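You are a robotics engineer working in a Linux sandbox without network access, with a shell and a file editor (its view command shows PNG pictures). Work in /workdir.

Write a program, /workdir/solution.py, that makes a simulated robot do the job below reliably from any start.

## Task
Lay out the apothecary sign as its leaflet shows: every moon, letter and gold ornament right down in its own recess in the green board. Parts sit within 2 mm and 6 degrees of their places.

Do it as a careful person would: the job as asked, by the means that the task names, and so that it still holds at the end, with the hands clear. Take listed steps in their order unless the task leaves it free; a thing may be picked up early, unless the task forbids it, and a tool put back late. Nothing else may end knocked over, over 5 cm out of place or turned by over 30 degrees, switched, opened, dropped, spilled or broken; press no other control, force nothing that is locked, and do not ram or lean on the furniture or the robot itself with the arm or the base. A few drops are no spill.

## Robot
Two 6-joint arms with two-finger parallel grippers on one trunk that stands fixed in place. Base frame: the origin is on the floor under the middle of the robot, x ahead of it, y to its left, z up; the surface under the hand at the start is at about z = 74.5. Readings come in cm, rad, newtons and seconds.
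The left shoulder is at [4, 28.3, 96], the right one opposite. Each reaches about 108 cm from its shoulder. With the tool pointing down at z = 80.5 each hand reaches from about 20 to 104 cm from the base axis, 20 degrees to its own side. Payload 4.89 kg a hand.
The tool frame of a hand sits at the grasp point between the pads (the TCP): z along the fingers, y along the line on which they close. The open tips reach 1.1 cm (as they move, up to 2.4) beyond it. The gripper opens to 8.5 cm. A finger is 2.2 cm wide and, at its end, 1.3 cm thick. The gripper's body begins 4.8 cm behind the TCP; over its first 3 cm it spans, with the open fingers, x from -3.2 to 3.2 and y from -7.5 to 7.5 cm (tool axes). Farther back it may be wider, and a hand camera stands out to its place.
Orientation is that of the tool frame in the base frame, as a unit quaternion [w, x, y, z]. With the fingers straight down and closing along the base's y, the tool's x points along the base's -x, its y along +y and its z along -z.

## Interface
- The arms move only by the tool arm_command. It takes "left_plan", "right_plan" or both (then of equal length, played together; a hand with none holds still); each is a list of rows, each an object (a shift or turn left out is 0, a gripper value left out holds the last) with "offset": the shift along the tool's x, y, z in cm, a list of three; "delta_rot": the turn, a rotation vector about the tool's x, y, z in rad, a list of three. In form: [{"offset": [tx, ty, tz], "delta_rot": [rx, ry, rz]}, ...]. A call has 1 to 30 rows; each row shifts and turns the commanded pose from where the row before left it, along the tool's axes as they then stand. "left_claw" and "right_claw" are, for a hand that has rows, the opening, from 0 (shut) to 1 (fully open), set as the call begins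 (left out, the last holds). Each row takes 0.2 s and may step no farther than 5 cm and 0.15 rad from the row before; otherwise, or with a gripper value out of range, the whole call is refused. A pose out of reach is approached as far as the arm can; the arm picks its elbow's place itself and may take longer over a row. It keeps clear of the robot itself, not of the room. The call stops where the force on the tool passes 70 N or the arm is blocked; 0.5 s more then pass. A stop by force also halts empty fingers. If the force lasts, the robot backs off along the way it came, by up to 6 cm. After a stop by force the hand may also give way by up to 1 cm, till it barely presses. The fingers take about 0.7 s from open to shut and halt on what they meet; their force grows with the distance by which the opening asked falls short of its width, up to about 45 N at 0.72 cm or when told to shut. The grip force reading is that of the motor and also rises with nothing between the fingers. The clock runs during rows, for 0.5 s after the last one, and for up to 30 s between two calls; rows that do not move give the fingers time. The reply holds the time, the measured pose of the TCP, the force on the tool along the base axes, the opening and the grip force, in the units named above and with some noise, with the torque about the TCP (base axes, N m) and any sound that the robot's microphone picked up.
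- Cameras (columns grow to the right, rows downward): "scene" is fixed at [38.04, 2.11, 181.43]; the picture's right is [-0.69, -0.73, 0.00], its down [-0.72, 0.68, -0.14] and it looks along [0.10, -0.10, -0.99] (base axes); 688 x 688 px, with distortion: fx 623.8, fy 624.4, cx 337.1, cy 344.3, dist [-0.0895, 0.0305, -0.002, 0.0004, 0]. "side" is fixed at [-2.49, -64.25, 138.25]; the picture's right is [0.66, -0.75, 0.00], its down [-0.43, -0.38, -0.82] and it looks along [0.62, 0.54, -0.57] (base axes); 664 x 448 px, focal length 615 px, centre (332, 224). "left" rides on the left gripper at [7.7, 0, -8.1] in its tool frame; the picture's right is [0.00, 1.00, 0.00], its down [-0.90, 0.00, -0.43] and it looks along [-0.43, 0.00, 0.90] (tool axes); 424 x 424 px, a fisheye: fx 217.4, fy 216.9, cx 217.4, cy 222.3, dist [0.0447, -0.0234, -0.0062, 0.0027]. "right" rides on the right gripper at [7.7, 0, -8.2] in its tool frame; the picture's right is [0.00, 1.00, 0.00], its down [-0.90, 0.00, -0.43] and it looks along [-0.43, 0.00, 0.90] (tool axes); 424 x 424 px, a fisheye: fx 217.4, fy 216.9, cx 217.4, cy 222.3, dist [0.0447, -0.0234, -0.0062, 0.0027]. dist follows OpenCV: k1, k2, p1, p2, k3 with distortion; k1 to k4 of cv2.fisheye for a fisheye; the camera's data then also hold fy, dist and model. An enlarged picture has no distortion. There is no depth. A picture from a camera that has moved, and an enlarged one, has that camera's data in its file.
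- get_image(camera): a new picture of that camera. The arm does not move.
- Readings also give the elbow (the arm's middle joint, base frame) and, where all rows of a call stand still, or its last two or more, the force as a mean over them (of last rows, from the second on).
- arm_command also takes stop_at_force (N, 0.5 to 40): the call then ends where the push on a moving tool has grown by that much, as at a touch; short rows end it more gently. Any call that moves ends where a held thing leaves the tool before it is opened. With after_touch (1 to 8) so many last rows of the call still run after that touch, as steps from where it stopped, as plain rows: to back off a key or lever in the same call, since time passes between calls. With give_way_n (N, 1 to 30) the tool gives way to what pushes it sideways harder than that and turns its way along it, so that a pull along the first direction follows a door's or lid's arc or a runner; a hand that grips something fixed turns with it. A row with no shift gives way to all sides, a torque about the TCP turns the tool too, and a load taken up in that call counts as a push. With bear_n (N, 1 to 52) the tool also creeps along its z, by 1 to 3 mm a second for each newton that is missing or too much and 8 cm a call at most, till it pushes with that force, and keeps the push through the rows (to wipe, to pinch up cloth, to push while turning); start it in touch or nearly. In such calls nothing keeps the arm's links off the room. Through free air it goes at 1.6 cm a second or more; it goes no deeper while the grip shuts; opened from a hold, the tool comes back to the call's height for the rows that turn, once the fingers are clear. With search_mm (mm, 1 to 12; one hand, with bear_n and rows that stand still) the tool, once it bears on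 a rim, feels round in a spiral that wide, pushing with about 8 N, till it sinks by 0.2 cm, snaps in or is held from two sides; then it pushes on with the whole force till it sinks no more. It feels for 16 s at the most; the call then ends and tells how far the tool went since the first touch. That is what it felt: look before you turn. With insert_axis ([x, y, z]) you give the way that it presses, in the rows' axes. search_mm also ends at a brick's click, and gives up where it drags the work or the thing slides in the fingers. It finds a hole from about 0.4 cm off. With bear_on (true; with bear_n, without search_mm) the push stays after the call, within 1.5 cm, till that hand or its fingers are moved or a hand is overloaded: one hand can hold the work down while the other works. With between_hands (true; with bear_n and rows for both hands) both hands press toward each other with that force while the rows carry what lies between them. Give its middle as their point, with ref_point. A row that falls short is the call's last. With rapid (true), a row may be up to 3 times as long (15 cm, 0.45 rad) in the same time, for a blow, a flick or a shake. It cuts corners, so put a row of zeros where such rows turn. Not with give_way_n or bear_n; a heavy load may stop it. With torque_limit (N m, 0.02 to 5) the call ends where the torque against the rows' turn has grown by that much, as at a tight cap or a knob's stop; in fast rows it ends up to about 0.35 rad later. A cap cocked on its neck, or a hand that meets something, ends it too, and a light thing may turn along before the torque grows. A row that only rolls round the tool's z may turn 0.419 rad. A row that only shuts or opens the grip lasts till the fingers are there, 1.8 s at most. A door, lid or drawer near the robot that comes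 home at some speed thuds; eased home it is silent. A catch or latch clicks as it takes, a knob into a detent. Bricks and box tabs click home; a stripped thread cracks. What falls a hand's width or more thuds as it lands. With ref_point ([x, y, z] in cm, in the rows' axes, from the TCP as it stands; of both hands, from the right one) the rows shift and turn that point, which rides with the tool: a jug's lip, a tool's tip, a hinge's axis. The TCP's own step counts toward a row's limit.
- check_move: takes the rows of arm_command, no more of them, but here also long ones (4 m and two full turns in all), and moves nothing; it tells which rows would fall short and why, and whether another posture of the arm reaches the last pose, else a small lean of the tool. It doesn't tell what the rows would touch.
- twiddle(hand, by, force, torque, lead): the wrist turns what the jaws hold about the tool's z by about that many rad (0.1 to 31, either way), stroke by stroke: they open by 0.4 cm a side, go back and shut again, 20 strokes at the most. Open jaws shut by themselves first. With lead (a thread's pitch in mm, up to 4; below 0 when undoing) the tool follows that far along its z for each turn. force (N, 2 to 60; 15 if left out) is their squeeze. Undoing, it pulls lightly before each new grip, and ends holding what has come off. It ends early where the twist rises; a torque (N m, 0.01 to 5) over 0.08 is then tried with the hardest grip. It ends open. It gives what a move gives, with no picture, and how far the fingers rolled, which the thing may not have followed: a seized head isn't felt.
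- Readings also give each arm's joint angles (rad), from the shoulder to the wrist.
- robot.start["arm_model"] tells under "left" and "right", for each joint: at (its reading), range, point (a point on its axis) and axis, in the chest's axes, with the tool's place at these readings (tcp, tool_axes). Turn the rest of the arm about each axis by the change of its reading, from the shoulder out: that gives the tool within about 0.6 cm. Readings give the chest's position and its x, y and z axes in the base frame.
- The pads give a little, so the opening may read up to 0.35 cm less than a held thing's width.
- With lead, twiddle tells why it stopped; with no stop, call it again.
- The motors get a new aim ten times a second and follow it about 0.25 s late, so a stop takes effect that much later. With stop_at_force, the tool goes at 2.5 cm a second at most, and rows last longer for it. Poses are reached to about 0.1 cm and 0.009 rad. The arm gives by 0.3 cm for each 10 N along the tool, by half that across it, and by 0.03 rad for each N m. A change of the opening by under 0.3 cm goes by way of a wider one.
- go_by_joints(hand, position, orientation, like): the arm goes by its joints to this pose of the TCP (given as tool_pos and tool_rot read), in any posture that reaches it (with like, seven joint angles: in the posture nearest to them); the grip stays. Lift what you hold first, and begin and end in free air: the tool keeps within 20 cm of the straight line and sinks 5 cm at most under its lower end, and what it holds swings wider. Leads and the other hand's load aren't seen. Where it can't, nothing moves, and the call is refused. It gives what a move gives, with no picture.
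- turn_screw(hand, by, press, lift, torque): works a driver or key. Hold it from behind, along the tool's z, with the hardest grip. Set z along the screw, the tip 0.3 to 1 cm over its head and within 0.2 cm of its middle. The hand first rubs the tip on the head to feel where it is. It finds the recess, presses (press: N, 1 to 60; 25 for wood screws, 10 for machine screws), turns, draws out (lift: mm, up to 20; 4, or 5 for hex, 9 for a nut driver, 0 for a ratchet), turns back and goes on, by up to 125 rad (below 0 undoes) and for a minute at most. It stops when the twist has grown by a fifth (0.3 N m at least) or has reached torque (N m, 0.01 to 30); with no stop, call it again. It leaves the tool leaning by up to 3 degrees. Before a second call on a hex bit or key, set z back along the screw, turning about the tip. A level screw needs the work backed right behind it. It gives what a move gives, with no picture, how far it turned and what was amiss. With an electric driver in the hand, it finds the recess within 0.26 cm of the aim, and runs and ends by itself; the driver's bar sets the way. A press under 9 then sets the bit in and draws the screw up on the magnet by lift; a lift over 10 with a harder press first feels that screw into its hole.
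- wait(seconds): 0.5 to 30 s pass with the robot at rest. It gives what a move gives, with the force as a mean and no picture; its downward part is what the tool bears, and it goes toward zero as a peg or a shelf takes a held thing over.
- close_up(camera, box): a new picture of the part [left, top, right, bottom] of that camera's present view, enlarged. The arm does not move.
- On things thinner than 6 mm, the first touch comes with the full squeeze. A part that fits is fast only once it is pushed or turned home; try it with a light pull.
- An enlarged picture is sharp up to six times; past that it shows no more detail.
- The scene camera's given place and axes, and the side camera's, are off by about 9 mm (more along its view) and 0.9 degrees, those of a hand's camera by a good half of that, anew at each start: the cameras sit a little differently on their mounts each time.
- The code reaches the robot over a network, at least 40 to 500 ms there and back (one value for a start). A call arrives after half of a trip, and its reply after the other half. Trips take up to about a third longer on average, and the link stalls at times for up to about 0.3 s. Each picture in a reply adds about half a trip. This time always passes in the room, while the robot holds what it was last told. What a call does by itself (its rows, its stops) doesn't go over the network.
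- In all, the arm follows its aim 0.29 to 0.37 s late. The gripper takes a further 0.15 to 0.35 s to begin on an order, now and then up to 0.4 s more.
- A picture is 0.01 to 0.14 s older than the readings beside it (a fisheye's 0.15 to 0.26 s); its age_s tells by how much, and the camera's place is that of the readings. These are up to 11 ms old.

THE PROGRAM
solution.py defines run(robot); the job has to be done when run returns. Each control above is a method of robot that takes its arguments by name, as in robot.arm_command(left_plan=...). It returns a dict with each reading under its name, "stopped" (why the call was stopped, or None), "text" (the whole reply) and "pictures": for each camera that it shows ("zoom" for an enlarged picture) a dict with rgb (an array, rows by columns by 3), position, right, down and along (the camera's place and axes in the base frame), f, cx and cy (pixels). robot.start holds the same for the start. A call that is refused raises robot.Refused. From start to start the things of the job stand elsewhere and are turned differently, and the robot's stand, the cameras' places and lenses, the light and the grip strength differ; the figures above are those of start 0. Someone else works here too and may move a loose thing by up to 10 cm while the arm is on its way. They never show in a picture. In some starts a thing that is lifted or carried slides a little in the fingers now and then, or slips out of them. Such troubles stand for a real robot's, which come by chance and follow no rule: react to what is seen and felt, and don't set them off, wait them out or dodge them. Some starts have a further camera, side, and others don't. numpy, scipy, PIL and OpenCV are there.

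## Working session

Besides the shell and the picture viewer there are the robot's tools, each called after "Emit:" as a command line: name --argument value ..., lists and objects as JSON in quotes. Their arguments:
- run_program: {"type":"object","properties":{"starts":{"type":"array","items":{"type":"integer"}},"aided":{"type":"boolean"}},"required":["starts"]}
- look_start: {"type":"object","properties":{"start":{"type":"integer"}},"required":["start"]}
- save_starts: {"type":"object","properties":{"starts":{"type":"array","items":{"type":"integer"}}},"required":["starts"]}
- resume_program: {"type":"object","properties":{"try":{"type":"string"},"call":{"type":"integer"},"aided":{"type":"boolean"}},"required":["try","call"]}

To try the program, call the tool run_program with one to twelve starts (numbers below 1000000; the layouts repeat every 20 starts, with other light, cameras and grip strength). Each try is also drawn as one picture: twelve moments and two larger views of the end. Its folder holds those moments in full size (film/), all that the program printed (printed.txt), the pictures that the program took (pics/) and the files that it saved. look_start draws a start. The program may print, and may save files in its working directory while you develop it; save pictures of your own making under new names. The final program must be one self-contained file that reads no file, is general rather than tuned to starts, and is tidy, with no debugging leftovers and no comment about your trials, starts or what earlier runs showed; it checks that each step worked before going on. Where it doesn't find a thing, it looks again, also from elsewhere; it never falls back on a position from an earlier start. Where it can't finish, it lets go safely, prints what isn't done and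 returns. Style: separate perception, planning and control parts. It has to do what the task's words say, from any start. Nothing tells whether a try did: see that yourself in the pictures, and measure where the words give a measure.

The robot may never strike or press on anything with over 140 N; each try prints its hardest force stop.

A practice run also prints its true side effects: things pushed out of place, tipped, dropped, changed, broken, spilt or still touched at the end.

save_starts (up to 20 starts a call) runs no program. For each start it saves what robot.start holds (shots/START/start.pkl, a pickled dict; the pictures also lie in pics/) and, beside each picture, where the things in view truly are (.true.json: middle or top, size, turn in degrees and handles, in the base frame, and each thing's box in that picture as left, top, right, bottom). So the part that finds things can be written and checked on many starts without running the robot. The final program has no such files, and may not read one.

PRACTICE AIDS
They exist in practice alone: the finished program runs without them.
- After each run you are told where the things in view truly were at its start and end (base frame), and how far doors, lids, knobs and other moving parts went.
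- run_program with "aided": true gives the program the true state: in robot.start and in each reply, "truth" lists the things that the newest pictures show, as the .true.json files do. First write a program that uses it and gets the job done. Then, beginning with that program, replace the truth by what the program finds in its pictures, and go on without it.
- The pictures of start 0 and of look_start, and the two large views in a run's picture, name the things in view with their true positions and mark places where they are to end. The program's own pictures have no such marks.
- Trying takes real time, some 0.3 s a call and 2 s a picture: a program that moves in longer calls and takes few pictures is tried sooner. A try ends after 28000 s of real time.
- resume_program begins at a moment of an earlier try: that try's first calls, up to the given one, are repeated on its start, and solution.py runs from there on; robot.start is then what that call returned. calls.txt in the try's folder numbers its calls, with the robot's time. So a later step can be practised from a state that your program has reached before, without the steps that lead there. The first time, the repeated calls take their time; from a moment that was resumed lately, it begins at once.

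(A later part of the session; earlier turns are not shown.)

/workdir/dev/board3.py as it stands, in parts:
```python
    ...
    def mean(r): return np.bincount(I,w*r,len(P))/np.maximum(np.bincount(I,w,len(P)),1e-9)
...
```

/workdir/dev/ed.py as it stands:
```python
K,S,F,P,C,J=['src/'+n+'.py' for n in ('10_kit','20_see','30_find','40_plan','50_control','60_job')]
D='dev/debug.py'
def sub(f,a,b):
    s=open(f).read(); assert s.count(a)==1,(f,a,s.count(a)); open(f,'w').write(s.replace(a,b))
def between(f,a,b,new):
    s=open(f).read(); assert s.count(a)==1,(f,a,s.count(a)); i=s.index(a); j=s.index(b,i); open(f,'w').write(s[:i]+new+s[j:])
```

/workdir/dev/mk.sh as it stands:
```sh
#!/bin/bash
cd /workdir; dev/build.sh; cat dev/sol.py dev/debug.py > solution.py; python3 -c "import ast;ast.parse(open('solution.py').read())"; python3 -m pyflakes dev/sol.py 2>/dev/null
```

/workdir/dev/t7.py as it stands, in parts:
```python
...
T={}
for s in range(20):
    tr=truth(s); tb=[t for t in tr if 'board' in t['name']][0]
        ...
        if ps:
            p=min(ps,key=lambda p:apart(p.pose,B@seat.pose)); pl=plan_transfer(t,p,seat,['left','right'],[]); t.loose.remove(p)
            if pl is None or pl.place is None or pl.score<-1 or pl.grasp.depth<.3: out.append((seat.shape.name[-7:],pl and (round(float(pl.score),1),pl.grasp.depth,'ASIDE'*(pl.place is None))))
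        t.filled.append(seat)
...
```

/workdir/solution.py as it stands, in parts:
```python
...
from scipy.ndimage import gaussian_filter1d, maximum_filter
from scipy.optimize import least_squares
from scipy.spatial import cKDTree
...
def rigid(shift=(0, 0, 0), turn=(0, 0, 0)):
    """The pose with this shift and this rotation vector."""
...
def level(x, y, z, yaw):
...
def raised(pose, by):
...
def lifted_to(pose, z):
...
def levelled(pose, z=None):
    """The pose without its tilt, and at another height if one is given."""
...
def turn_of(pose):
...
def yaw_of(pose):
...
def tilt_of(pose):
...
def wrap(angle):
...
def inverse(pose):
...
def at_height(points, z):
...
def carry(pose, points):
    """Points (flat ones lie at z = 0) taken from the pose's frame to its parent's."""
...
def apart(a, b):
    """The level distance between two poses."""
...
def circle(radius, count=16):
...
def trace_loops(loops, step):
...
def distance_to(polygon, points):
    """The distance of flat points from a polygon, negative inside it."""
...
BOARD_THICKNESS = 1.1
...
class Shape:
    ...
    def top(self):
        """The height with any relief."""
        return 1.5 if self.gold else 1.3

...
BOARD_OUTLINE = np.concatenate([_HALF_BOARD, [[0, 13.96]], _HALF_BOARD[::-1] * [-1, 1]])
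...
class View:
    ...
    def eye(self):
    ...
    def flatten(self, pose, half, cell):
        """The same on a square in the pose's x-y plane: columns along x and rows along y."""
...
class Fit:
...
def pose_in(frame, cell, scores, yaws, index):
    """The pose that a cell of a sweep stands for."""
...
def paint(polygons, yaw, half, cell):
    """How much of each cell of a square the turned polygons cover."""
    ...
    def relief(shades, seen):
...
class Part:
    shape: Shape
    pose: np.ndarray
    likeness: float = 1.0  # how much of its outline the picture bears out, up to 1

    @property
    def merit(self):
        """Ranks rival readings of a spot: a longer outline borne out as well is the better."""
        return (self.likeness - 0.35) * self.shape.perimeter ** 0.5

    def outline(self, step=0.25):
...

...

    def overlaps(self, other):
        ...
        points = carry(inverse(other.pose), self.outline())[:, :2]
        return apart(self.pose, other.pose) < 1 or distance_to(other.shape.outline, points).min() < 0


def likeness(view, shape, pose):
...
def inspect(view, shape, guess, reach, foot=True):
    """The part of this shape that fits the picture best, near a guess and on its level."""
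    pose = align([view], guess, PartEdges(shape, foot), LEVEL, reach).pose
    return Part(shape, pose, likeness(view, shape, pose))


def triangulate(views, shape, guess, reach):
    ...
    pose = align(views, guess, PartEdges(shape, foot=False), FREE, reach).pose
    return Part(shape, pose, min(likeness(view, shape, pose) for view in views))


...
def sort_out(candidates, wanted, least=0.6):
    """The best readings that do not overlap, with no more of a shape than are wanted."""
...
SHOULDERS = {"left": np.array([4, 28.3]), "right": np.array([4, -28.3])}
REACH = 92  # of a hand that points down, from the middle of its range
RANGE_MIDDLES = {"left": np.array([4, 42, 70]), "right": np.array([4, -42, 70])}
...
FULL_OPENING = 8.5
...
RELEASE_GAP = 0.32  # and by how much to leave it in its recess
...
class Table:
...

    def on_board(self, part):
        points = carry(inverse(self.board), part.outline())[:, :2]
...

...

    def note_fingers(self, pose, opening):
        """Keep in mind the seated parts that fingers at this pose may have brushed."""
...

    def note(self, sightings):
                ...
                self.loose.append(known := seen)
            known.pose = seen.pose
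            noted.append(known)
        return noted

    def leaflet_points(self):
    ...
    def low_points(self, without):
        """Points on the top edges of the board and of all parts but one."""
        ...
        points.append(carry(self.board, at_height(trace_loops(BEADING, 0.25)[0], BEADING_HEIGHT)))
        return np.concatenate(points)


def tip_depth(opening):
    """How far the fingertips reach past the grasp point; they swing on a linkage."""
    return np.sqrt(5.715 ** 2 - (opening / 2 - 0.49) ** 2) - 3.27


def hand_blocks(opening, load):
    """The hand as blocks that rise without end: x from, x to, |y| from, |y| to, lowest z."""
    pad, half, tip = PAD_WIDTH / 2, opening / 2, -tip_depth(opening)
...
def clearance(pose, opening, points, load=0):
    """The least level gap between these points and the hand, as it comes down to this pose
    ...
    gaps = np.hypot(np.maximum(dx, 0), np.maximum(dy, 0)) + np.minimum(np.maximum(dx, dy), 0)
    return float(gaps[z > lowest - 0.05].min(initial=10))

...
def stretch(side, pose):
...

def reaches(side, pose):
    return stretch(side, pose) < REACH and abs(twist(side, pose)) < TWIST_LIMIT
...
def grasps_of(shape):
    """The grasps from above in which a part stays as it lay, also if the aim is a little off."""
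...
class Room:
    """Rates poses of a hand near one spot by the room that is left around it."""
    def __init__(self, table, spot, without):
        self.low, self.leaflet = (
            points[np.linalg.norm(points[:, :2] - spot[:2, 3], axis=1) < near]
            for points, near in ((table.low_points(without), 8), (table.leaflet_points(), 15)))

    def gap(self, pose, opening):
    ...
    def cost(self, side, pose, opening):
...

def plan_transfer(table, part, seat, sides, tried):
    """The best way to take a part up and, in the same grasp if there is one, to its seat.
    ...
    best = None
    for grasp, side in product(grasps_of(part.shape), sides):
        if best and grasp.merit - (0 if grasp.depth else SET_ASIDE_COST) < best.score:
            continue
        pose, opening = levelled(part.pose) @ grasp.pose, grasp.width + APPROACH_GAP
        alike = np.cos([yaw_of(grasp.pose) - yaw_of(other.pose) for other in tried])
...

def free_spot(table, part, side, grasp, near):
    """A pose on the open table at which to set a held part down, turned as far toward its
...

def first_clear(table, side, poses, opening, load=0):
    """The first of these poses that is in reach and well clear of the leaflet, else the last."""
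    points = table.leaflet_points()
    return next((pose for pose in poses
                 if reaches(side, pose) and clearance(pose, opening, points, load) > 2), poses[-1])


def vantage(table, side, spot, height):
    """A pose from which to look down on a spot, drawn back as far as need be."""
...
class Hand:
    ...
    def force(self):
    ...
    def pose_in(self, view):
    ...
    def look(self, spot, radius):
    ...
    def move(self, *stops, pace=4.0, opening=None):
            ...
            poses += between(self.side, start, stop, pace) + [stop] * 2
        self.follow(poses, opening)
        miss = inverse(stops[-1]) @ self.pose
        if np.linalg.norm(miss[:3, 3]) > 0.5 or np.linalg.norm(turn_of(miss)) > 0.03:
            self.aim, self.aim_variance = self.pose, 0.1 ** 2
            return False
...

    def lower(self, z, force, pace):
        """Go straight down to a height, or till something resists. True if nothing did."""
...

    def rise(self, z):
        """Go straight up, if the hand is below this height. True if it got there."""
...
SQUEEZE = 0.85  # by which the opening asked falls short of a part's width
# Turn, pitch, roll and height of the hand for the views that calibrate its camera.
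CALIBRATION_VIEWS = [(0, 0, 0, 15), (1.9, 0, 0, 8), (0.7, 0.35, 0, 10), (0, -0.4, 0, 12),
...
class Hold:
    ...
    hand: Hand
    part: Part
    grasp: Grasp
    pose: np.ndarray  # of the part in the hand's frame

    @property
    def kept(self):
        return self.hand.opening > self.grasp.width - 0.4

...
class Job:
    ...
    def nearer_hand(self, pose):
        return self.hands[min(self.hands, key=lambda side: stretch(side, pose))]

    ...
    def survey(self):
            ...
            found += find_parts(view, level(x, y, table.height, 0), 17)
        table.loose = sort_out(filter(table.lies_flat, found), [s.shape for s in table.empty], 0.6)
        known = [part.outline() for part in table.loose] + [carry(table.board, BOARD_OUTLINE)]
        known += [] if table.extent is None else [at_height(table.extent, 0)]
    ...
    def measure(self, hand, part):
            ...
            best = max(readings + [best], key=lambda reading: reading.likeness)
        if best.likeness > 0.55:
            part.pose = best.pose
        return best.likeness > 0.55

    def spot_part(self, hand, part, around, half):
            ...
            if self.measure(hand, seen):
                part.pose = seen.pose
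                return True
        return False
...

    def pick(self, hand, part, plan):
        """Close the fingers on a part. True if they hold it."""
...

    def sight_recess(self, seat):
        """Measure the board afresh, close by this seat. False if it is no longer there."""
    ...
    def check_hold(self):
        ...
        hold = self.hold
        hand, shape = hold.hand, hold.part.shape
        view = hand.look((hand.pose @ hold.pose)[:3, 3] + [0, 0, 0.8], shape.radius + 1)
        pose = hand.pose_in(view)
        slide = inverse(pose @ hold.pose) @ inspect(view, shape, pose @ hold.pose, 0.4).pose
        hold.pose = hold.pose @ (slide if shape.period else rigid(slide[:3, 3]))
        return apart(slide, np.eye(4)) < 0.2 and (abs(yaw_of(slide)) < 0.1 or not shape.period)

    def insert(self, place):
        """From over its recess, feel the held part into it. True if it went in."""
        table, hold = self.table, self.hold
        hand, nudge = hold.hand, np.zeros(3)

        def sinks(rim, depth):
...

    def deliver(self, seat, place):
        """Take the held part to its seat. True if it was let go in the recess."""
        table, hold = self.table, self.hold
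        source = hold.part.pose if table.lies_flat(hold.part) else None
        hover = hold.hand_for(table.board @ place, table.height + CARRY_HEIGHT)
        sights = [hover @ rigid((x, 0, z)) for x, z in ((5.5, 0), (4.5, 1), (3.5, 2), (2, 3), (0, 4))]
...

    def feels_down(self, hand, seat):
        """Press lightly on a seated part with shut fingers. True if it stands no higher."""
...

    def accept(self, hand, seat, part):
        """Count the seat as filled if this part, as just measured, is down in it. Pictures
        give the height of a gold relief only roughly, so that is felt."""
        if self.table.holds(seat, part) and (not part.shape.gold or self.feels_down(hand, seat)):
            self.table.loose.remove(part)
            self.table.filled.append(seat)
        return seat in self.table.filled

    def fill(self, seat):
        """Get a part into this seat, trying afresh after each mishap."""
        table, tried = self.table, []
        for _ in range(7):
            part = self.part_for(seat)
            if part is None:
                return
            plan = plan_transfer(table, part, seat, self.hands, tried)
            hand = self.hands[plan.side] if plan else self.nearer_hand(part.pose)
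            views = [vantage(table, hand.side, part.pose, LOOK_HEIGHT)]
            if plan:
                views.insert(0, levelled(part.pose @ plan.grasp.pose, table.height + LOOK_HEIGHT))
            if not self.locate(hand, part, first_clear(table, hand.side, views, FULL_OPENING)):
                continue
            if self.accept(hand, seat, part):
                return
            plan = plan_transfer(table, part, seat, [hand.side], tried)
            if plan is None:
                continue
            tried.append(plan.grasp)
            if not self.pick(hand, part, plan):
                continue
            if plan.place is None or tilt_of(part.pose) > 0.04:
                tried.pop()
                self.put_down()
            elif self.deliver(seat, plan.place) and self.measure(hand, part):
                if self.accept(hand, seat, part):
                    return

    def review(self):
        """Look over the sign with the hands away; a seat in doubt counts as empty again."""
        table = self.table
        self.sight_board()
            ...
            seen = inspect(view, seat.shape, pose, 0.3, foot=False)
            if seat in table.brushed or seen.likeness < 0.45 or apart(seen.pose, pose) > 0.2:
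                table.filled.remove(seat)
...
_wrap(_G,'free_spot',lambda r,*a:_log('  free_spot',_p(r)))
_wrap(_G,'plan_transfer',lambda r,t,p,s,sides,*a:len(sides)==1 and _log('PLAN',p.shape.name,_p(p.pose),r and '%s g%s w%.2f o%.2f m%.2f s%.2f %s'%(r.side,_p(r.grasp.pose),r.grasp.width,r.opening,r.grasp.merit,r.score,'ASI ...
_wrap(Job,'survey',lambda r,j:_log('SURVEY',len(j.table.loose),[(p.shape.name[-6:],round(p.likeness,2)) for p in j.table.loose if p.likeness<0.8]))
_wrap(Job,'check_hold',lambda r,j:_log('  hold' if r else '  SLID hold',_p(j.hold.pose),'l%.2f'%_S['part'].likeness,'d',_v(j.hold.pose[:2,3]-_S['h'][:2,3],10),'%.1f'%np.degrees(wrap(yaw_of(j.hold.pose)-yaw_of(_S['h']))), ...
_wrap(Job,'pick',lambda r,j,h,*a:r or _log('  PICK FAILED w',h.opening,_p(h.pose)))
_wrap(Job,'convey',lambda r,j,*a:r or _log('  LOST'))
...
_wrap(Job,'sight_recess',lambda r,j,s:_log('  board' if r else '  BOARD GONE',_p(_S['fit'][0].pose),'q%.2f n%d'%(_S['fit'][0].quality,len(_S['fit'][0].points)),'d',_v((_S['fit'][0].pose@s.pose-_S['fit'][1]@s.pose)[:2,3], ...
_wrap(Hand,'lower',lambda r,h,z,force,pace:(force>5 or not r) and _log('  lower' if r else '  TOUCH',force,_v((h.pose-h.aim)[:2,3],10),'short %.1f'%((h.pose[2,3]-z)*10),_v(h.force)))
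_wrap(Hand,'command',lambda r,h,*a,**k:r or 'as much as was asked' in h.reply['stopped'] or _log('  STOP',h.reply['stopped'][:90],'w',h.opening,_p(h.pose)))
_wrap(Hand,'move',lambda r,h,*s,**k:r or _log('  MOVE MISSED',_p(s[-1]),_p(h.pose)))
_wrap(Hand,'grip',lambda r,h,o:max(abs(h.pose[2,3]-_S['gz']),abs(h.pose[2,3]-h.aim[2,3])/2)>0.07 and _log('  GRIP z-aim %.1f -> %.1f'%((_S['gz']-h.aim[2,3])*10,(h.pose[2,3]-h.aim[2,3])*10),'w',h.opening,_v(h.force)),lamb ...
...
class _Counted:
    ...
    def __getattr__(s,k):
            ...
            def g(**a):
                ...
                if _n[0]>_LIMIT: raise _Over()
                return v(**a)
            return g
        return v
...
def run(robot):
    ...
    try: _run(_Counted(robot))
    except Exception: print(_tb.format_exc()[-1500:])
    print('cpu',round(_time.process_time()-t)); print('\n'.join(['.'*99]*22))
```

```bash
cd /workdir && python3 - <<'E'
import sys; sys.path.insert(0,'dev')
from ed import *
sub(K,"from scipy.optimize import least_squares","from scipy.optimize import least_squares, minimize")
sub(K,"return 1.5 if self.gold else 1.3","return 1.43 if self.gold else 1.3")
# ---- perception
sub(F,'''    likeness: float = 1.0  # how much of its outline the picture bears out, up to 1
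''','''    likeness: float = 1.0  # how much of its outline the picture bears out, up to 1
    view: View = None  # in which it was seen

    def adopt(self, seen):
        self.pose, self.likeness, self.view = seen.pose, seen.likeness, seen.view
''')
sub(F,'''        return apart(self.pose, other.pose) < 1 or distance_to(other.shape.outline, points).min() < 0
''','''        return (apart(self.pose, other.pose) < 1
                or distance_to(other.shape.outline, points).min() < -0.12)
''')
sub(F,"return Part(shape, pose, likeness(view, shape, pose))","return Part(shape, pose, likeness(view, shape, pose), view)")
sub(F,'''    return Part(shape, pose, min(likeness(view, shape, pose) for view in views))
''','''    return Part(shape, pose, min(likeness(view, shape, pose) for view in views), views[-1])


def grain(view, shape, pose):
    """The fine pattern of a gold part's relief, as a unit vector."""
    colours, _ = view.flatten(pose @ rigid((0, 0, shape.top)), shape.radius, 0.06)
    shades = np.log(colours.mean(-1) + 10)
    shades = cv2.GaussianBlur(shades, (0, 0), 1) - cv2.GaussianBlur(shades, (0, 0), 4)
    shades = shades[paint([0.9 * shape.outline], 0, shape.radius, 0.06) > 0.5]
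    return shades / (np.linalg.norm(shades) + 1e-6)


def track(part, view, guess):
    """The pose of a known part close to a guess: a plain one's by its edges, a gold one's by
    its relief. None if it is not there."""
    if not part.shape.gold:
        return inspect(view, part.shape, guess, 0.4).pose

    def moved(values):
        return guess @ level(*values[:2], 0, values[2] / part.shape.radius)

    pattern = grain(part.view, part.shape, part.pose)
    best = minimize(lambda values: -pattern @ grain(view, part.shape, moved(values)), np.zeros(3),
                    method="Nelder-Mead",
                    options={"initial_simplex": 0.06 * np.eye(4, 3), "xatol": 0.003, "fatol": 0.003})
    return moved(best.x) if best.fun < -0.5 else None
''')
# ---- planning
between(P,"    def on_board(self, part):","    def note_fingers(",'''    def over_board(self, points, by=0):
        """Which of these points lie over the board, this far inside its outline."""
        return distance_to(BOARD_OUTLINE, carry(inverse(self.board), points)[:, :2]) < -by

    def on_board(self, part):
        return self.over_board(part.outline(), 0.2).any()

    def support(self, part):
        """The height of the table or of the board's top if a part lies level on it, else None."""
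        z = self.board[2, 3] if self.on_board(part) else self.height
        leans = tilt_of(part.pose) > 0.07 or any(
            other.shape is not part.shape and part.overlaps(other) for other in self.loose)
        return z if abs(part.pose[2, 3] - z) < 0.17 and not leans else None

    def lies_flat(self, part):
        """Whether a part rests on the table itself."""
        return self.support(part) == self.height

    def stance(self, part):
        """The pose by which to take a part, without a tilt too slight to be sure of."""
        return part.pose if tilt_of(part.pose) > 0.17 else levelled(part.pose, self.support(part))

    def protrusion(self, seat, part):
        """By how much a part, as seen, stands too high in this seat; endless if not in it."""
        miss = inverse(self.board @ seat.pose) @ part.pose
        laps = 2 * np.pi / part.shape.period if part.shape.period else 0
        if (part.shape is not seat.shape or apart(miss, np.eye(4)) > 0.4 or miss[2, 3] > 0.35
                or abs(wrap(laps * yaw_of(miss))) > 0.15 * laps):
            return np.inf
        return carry(miss, part.shape.outline)[:, 2].max()

''')
sub(P,"            known.pose = seen.pose\n","            known.adopt(seen)\n")
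sub(P,'''        return np.concatenate(points)


def tip_depth''','''        return np.concatenate(points)

    def ground_points(self, spot):
        """Points on the table and on the board's top, about a pose."""
        marks = np.arange(-6, 6, 0.5)
        grid = np.stack(np.meshgrid(marks, marks), -1).reshape(-1, 2) + spot[:2, 3]
        return np.c_[grid, self.height + BOARD_THICKNESS * self.over_board(grid)]


def tip_depth''')
sub(P,"gaps[z > lowest - 0.05]","gaps[z > lowest - 0.08]")
sub(P,'''        self.low, self.leaflet = (
            points[np.linalg.norm(points[:, :2] - spot[:2, 3], axis=1) < near]
            for points, near in ((table.low_points(without), 8), (table.leaflet_points(), 15)))
''','''        low = np.concatenate([table.low_points(without), table.ground_points(spot)])
        self.low, self.leaflet = (
            points[np.linalg.norm(points[:, :2] - spot[:2, 3], axis=1) < near]
            for points, near in ((low, 8), (table.leaflet_points(), 15)))
''')
sub(P,'''def reaches(side, pose):''','''def nearer_side(pose):
    return min(RANGE_MIDDLES, key=lambda side: stretch(side, pose))


def reaches(side, pose):''')
sub(P,"def plan_transfer(table, part, seat, sides, tried):","def plan_transfer(table, part, seat, tried):")
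sub(P,"product(grasps_of(part.shape), sides)","product(grasps_of(part.shape), SHOULDERS)")
sub(P,"pose, opening = levelled(part.pose) @ grasp.pose,","pose, opening = part.pose @ grasp.pose,")
between(P,"def free_spot(","def between(",'''def free_spot(table, part, seat, side, grasp, near):
    """A pose on the open table at which to set a held part down: in reach of the hand that is
    nearer to its seat, and turned as far toward that as this hand allows."""
    taken = np.concatenate([table.low_points(part), table.leaflet_points() - [7, 0, 0]])
    (x0, y0), (x1, y1) = table.extent.min(0), table.extent.max(0)
    spots = np.stack(np.meshgrid(np.arange(x0, x1), np.arange(y0, y1)), -1).reshape(-1, 2)
    spots = spots[~table.over_board(spots)]
    room = np.minimum(cKDTree(taken[:, :2]).query(spots)[0] - part.shape.radius,
                      -distance_to(table.extent, spots) - 1).clip(max=2.5)
    middle = RANGE_MIDDLES[nearer_side(table.board @ seat.pose)]
    beyond = np.linalg.norm(spots - middle[:2], axis=1) > REACH - 4
    order = np.argsort(0.04 * np.linalg.norm(spots - near[:2, 3], axis=1) - room + 5 * beyond)
    for spot in spots[order[room[order] > 0.3]]:
        there = Room(table, level(*spot, 0, 0), part)
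        for turn in (0, 0.5, -0.5, 1, -1, 1.5, -1.5, 2, -2):
            pose = level(*spot, table.height, yaw_of(table.board) + turn)
            if there.cost(side, pose @ grasp.pose, grasp.width + 1) < 1.5:
                return pose
    return None


def plan_drag(table, part):
    """A short level shift that takes a part away from what hems it in."""
    points = np.concatenate([table.low_points(part), table.leaflet_points() - [3, 0, 0]])
    points = points[(points[:, 2] > part.outline()[:, 2].min() + 0.3)
                    & (np.linalg.norm(points - part.pose[:3, 3], axis=1) < 12)]

    def room(shift):
        pose = rigid(shift) @ levelled(part.pose)
        gaps = distance_to(part.shape.outline, carry(inverse(pose), points)[:, :2])
        return gaps.min(initial=2.5) - max(distance_to(table.extent, pose[:2, 3]), 0)

    return max(at_height(circle(2.5), 0),
               key=lambda shift: sum(room(share * shift) for share in (0.25, 0.5, 0.75, 1)))


''')
between(P,"def first_clear(","def vantage(",'''def first_clear(table, side, poses, opening, load=0):
    """The first of these poses that is in reach and well clear of the leaflet, else the best."""
    points = table.leaflet_points()
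    return max(poses, key=lambda pose: (reaches(side, pose),
                                        min(clearance(pose, opening, points, load), 2)))


''')
# ---- control
sub(C,'''        self.follow(poses, opening)
        miss = inverse(stops[-1]) @ self.pose
        if np.linalg.norm(miss[:3, 3]) > 0.5 or np.linalg.norm(turn_of(miss)) > 0.03:
''','''        free = self.follow(poses, opening)
        miss = inverse(stops[-1]) @ self.pose
        if not free or np.linalg.norm(miss[:3, 3]) > 0.5 or np.linalg.norm(turn_of(miss)) > 0.03:
''')
between(C,"    def lower(self","    def rise(",'''    def advance(self, goal, force, pace):
        """Go straight to a pose nearby, or till something resists. True if nothing did."""
        way = (goal - self.aim)[:3, 3]
        poses = between(self.side, self.aim, goal, pace) + [goal] * 3
        free = self.follow(poses, stop_at_force=force)
        short = 0 if free else (goal - self.pose)[:3, 3] @ way / (way @ way + 1e-9)
        self.aim = rigid(-short * way) @ goal
        return free

    def lower(self, z, force, pace):
        return self.advance(lifted_to(self.aim, z), force, pace)

    def wipe(self, shift, force):
        """Go sideways while pressing down with this force."""
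        poses = between(self.side, self.aim, rigid(shift) @ self.aim, 0.25)
        self.follow([self.aim] * 4 + poses, bear_n=force)
        self.aim, self.aim_variance = self.pose, 0.2 ** 2

''')
# ---- job
sub(J,"    part: Part\n    grasp: Grasp\n","    part: Part\n    seat: Seat\n    grasp: Grasp\n")
sub(J,"self.hand.opening > self.grasp.width - 0.4","self.hand.opening > self.grasp.width - 0.5")
sub(J,'''        return self.hands[min(self.hands, key=lambda side: stretch(side, pose))]''','''        return self.hands[nearer_side(pose)]''')
sub(J,"        table.loose = sort_out(filter(table.lies_flat, found), [s.shape for s in table.empty], 0.6)\n",
"        table.loose = []\n        table.loose = sort_out(filter(table.lies_flat, found), [s.shape for s in table.empty])\n")
sub(J,'''        if best.likeness > 0.55:
            part.pose = best.pose
''','''        if best.likeness > 0.55:
            part.adopt(best)
''')
sub(J,"                part.pose = seen.pose\n","                part.adopt(seen)\n")
between(J,"    def pick(self","    def sight_recess(",'''    def touch(self, hand, part):
        """Set the shut fingertips lightly on a part; gives how much higher it is than thought."""
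        table = self.table
        spot = carry(part.pose, [0, 0, part.shape.top]) + [0, 0, tip_depth(0)]
        poses = [level(*spot, yaw_of(hand.aim) + turn) for turn in (0, 1.6, -1.6, 3.1)]
        pose = first_clear(table, hand.side, poses, 0)
        if not (self.travel(hand, lifted_to(pose, table.height + LOOK_HEIGHT), opening=0)
                and hand.move(raised(pose, 0.8), pace=2)):
            return np.inf
        hand.lower(spot[2] - 0.15, 6, pace=0.12)
        return hand.pose[2, 3] - spot[2]

    def drag(self, hand, part):
        """Slide a part that cannot be grasped into more room, under the fingertips."""
        if self.touch(hand, part) < 1:
            shift = plan_drag(self.table, part)
            hand.wipe(shift, 4)
            part.pose = rigid(shift) @ part.pose
        hand.rise(self.table.height + LOOK_HEIGHT)

    def pick(self, part, seat, plan):
        """Close the fingers on a part. True if they hold it."""
        hand, grasp = self.hands[plan.side], plan.grasp
        pose = part.pose @ grasp.pose
        above = pose @ rigid((0, 0, 1.5))
        self.table.note_fingers(pose, plan.opening)
        if (self.travel(hand, lifted_to(above, self.table.height + LOOK_HEIGHT), plan.opening)
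                and hand.move(above, pace=2) and hand.advance(pose, 4, pace=0.25)):
            hand.grip(grasp.width - SQUEEZE)
            held = inverse(hand.pose) @ part.pose
            held = rigid((0, -(held @ grasp.pose)[1, 3], 0)) @ held  # the pads centre it
            if abs(hand.opening - grasp.width) < 0.45:
                self.hold = Hold(hand, part, seat, grasp, held)
                return True
            hand.grip(max(plan.opening, hand.opening + RELEASE_GAP))
        hand.rise(self.table.height + LOOK_HEIGHT)
        return False

    def let_go(self, gap):
        """Open and rise, leaving the part where the hand was."""
        hold, self.hold = self.hold, None
        hand = hold.hand
        hand.grip(max(hand.opening, hold.grasp.width) + gap)
        hold.part.pose = levelled(hand.pose @ hold.pose, self.table.height)
        self.table.note_fingers(hand.pose, hand.opening)
        hand.rise(self.table.height + LOOK_HEIGHT)

    def convey(self, goal):
        """Lift the held part and take the hand to a pose. False if the part is lost."""
        hold = self.hold
        hand, start = hold.hand, hold.hand.pose
        for _ in range(2):
            if hold.kept and not self.go(hand, goal):
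                hand.grip(hold.grasp.width - SQUEEZE)
            else:
                break
        if hold.kept:
            return True
        self.let_go(RELEASE_GAP)
        back = (start - hand.pose)[:3, 3] * [1, 1, 0]  # a loss is noticed some way further on
        hold.part.pose = rigid(back * 8 / max(np.linalg.norm(back), 8)) @ hold.part.pose
        return False

    def put_down(self, spot=None):
        """Set the held part on the open table, to take it afresh from there."""
        table, hold = self.table, self.hold
        if spot is None:
            spot = free_spot(table, hold.part, hold.seat, hold.hand.side, hold.grasp, hold.hand.pose)
        spot = hold.part.pose if spot is None else spot
        if self.convey(hold.hand_for(spot, table.height + CARRY_HEIGHT)):
            hold.hand.lower(hold.hand_for(spot, table.height - 0.3)[2, 3], 3, pace=0.2)
            self.let_go(0.8)

''')
between(J,"        hand, shape = hold.hand, hold.part.shape\n","    def insert(",'''        hand, shape = hold.hand, hold.part.shape
        view = hand.look((hand.pose @ hold.pose)[:3, 3] + [0, 0, 0.8], shape.radius + 1)
        expected = hand.pose_in(view) @ hold.pose
        seen = track(hold.part, view, expected)
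        if seen is None:
            return False
        slide = inverse(expected) @ seen
        slide = slide if shape.period else rigid(slide[:3, 3])
        hold.pose = hold.pose @ slide
        return apart(slide, np.eye(4)) < 0.2 and abs(yaw_of(slide)) < 0.1

''')
sub(J,"    def deliver(self, seat, place):","    def deliver(self, place):")
sub(J,'''        source = hold.part.pose if table.lies_flat(hold.part) else None
''','''        seat, source = hold.seat, hold.part.pose if table.lies_flat(hold.part) else None
''')
between(J,"    def feels_down(","    def review(",'''    def accept(self, hand, seat, part):
        """Count the seat as filled if this part, as just measured, is down in it. Where the
        pictures leave a doubt, as they do with gold, the fingers feel how high it stands."""
        table = self.table
        protrusion = table.protrusion(seat, part)
        down = protrusion < 0.22 and not part.shape.gold
        if not down and protrusion < np.inf:
            down = self.touch(hand, Part(seat.shape, table.board @ seat.pose)) < 0.11
            hand.rise(table.height + LOOK_HEIGHT)
        if down:
            table.loose.remove(part)
            table.filled.append(seat)
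        return down

    def attempt(self, seat, part, tried):
        """One go at getting a part into its seat, or else to where it is easier to take."""
        table = self.table
        plan = plan_transfer(table, part, seat, tried)
        hand = self.hands[plan.side] if plan else self.nearer_hand(part.pose)
        views = [vantage(table, hand.side, part.pose, LOOK_HEIGHT)]
        if plan:
            views.insert(0, levelled(part.pose @ plan.grasp.pose, table.height + LOOK_HEIGHT))
        found = self.locate(hand, part, first_clear(table, hand.side, views, FULL_OPENING))
        if not found or self.accept(hand, seat, part):
            return
        lies_level = table.support(part) is not None
        part.pose = table.stance(part)
        plan = plan_transfer(table, part, seat, tried)
        if plan is None:
            return self.drag(hand, part)
        hand = self.hands[plan.side]
        if not self.pick(part, seat, plan):
            tried.append(plan.grasp)
            if len(tried) % 2 == 0:
                self.drag(hand, part)
        elif plan.place is None or not lies_level:
            self.put_down()
        elif not (self.deliver(plan.place) and self.measure(hand, part)
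                  and self.accept(hand, seat, part)):
            tried.append(plan.grasp)

    def fill(self, seat):
        """Get a part into this seat, trying afresh after each mishap."""
        tried = []
        for _ in range(ATTEMPTS):
            part = None if seat in self.table.filled else self.part_for(seat)
            if part is None:
                return
            self.attempt(seat, part, tried)

''')
sub(J,"apart(seen.pose, pose) > 0.2:","apart(seen.pose, pose) > 0.3:")
sub(J,"# Turn, pitch, roll","ATTEMPTS = 10  # at one seat in one round\n# Turn, pitch, roll")
# ---- debug
between(D,"_wrap(_G,'plan_transfer'","_wrap(Job,'survey'","""def _plan(j,p,s,r): _log('PLAN',p.shape.name,_p(p.pose),'%s g%s w%.2f o%.2f m%.2f s%.2f %s'%(r.side,_p(r.grasp.pose),r.grasp.width,r.opening,r.grasp.merit,r.score,'ASIDE' if r.place is None else ''))
_wrap(Job,'drag',lambda r,j,h,p:_log('DRAG',p.shape.name,_p(_S['dr']),'->',_p(p.pose)),lambda j,h,p:_S.update(dr=p.pose))
_wrap(Job,'touch',lambda r,j,h,p:_log('  touch %.1f'%(r*10),_v(h.force)))
_wrap(Hand,'wipe',lambda r,h,*a:_log('  wipe',_p(h.pose),_v(h.force)))
_wrap(_G,'minimize',lambda r,*a,**k:_S.update(part=Part(None,None,-r.fun)))
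""")
sub(D,"_wrap(Job,'pick',lambda r,j,h,*a:r or _log('  PICK FAILED w',h.opening,_p(h.pose)))","_wrap(Job,'pick',lambda r,j,p,s,pl:r or _log('  PICK FAILED w',j.hands[pl.side].opening),_plan)")
between(D,"_wrap(Hand,'lower'","_wrap(Hand,'command'","""_wrap(Hand,'advance',lambda r,h,g,force,pace:(force>6 or (not r and force==4)) and _log('  lower' if r else '  TOUCH',force,_v((h.pose-h.aim)[:2,3],10),'short %.1f'%((h.pose-g)[2,3]*10),_v(h.force)))
""")
sub(D,"lambda r,h,*s,**k:r or _log('  MOVE","lambda r,h,*s,**k:r or 'left the tool' in _S.pop('stop','') or _log('  MOVE")
sub(D,"or _log('  STOP',h.reply['stopped'][:90],","or _S.update(stop=h.reply['stopped']) or _log('  STOP',h.reply['stopped'][:62],")
sub(D,"except Exception: print(_tb.format_exc()[-1500:])","except _Over: print('OVER')\n    except Exception: print(_tb.format_exc()[-1200:])")
sub(D,"                return v(**a)\n","                r=v(**a); _S['truth']=r.get('truth') or _S.get('truth'); return r\n")
E
cat > dev/drop.py <<'E'

# ---- deliberate drops, to practise recovery
_LIMIT=1500
_rng=np.random.default_rng(SEED); _dropped=set(); _deliver=Job.deliver
def _dropper(j,place):
    h=j.hold; t=j.table
    if h.seat in _dropped: return _deliver(j,place)
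    _dropped.add(h.seat)
    for _ in range(99):
        kind=_rng.choice(['seated','loose','edge','recess'],p=[.4,.25,.2,.15])
        c={'seated':[(t.board@s.pose)[:2,3] for s in t.filled],'loose':[p.pose[:2,3] for p in t.loose if p is not h.part],
           'edge':list(carry(t.board,trace_loops([BOARD_OUTLINE],2)[0])[:,:2]),'recess':[(t.board@s.pose)[:2,3] for s in t.empty]}[kind]
        if not c: continue
        xy=c[_rng.integers(len(c))]+_rng.normal(0,1.3,2)
        goal=h.hand_for(level(*xy,0,_rng.uniform(0,6.3)),t.height+CARRY_HEIGHT)
        if reaches(h.hand.side,goal) and clearance(goal,8,t.leaflet_points(),4)>3 and distance_to(t.extent,xy)<-2.5: break
    if j.convey(goal):
        _log('DROP',kind,h.part.shape.name,xy.round(1))
        j.let_go(0.5); h.part.pose=rigid((*_rng.normal(0,2,2),0))@h.part.pose; _S['drop']=xy
    return False
Job.deliver=_dropper
def _truth(r,j,h,p,*a):
    if _S.get('truth') and 'drop' in _S:
        xy=_S.pop('drop'); k=p.shape.name.lower().replace('left ','').replace('right ','')
        c=[x for x in _S['truth'] if k in x['name'] and np.linalg.norm(np.array(x['centre'][:2])-xy)<7]
        _log('  TRUTH',[(x['centre'],x['yaw'],x['tilt']) for x in c],'found',r and _p(p.pose@rigid((0,0,.65))))
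_wrap(Job,'locate',_truth)
E
cat > dev/mkdrop.sh <<'E'
#!/bin/bash
cd /workdir; dev/mk.sh; sed "s/SEED/$1/" dev/drop.py >> solution.py
E
chmod +x dev/mkdrop.sh; dev/mkdrop.sh 1; sed -i "s/plan_transfer(t,p,seat,\['left','right'\],\[\])/plan_transfer(t,p,seat,[])/; s/pl.score<-1 or pl.grasp.depth<.3/pl.score<-2/; s/range(20)/(5,7,14,16)/; \$d" dev/t7.py; timeout 300 python3 dev/t7.py
```

```text
5 13 [66.6 -2.5] [ 0.5 21.1] [('d crest', (-2.7, 0.25, ''))]
7 8 [ 57.1 -11.8] [20.   2.8] [('d crest', (-2.5, 0.25, ''))]
14 7 [68.3  6.2] [-3.2 17.8] [('rescent', (-3.9, 0.38, 'ASIDE')), ('d crest', (-2.7, 0.25, ''))]
16 7 [58.4  7.8] [ 7.7 17.6] [('etter I', (-4.5, 0, 'ASIDE')), ('d crest', (-2.6, 0.25, ''))]
```

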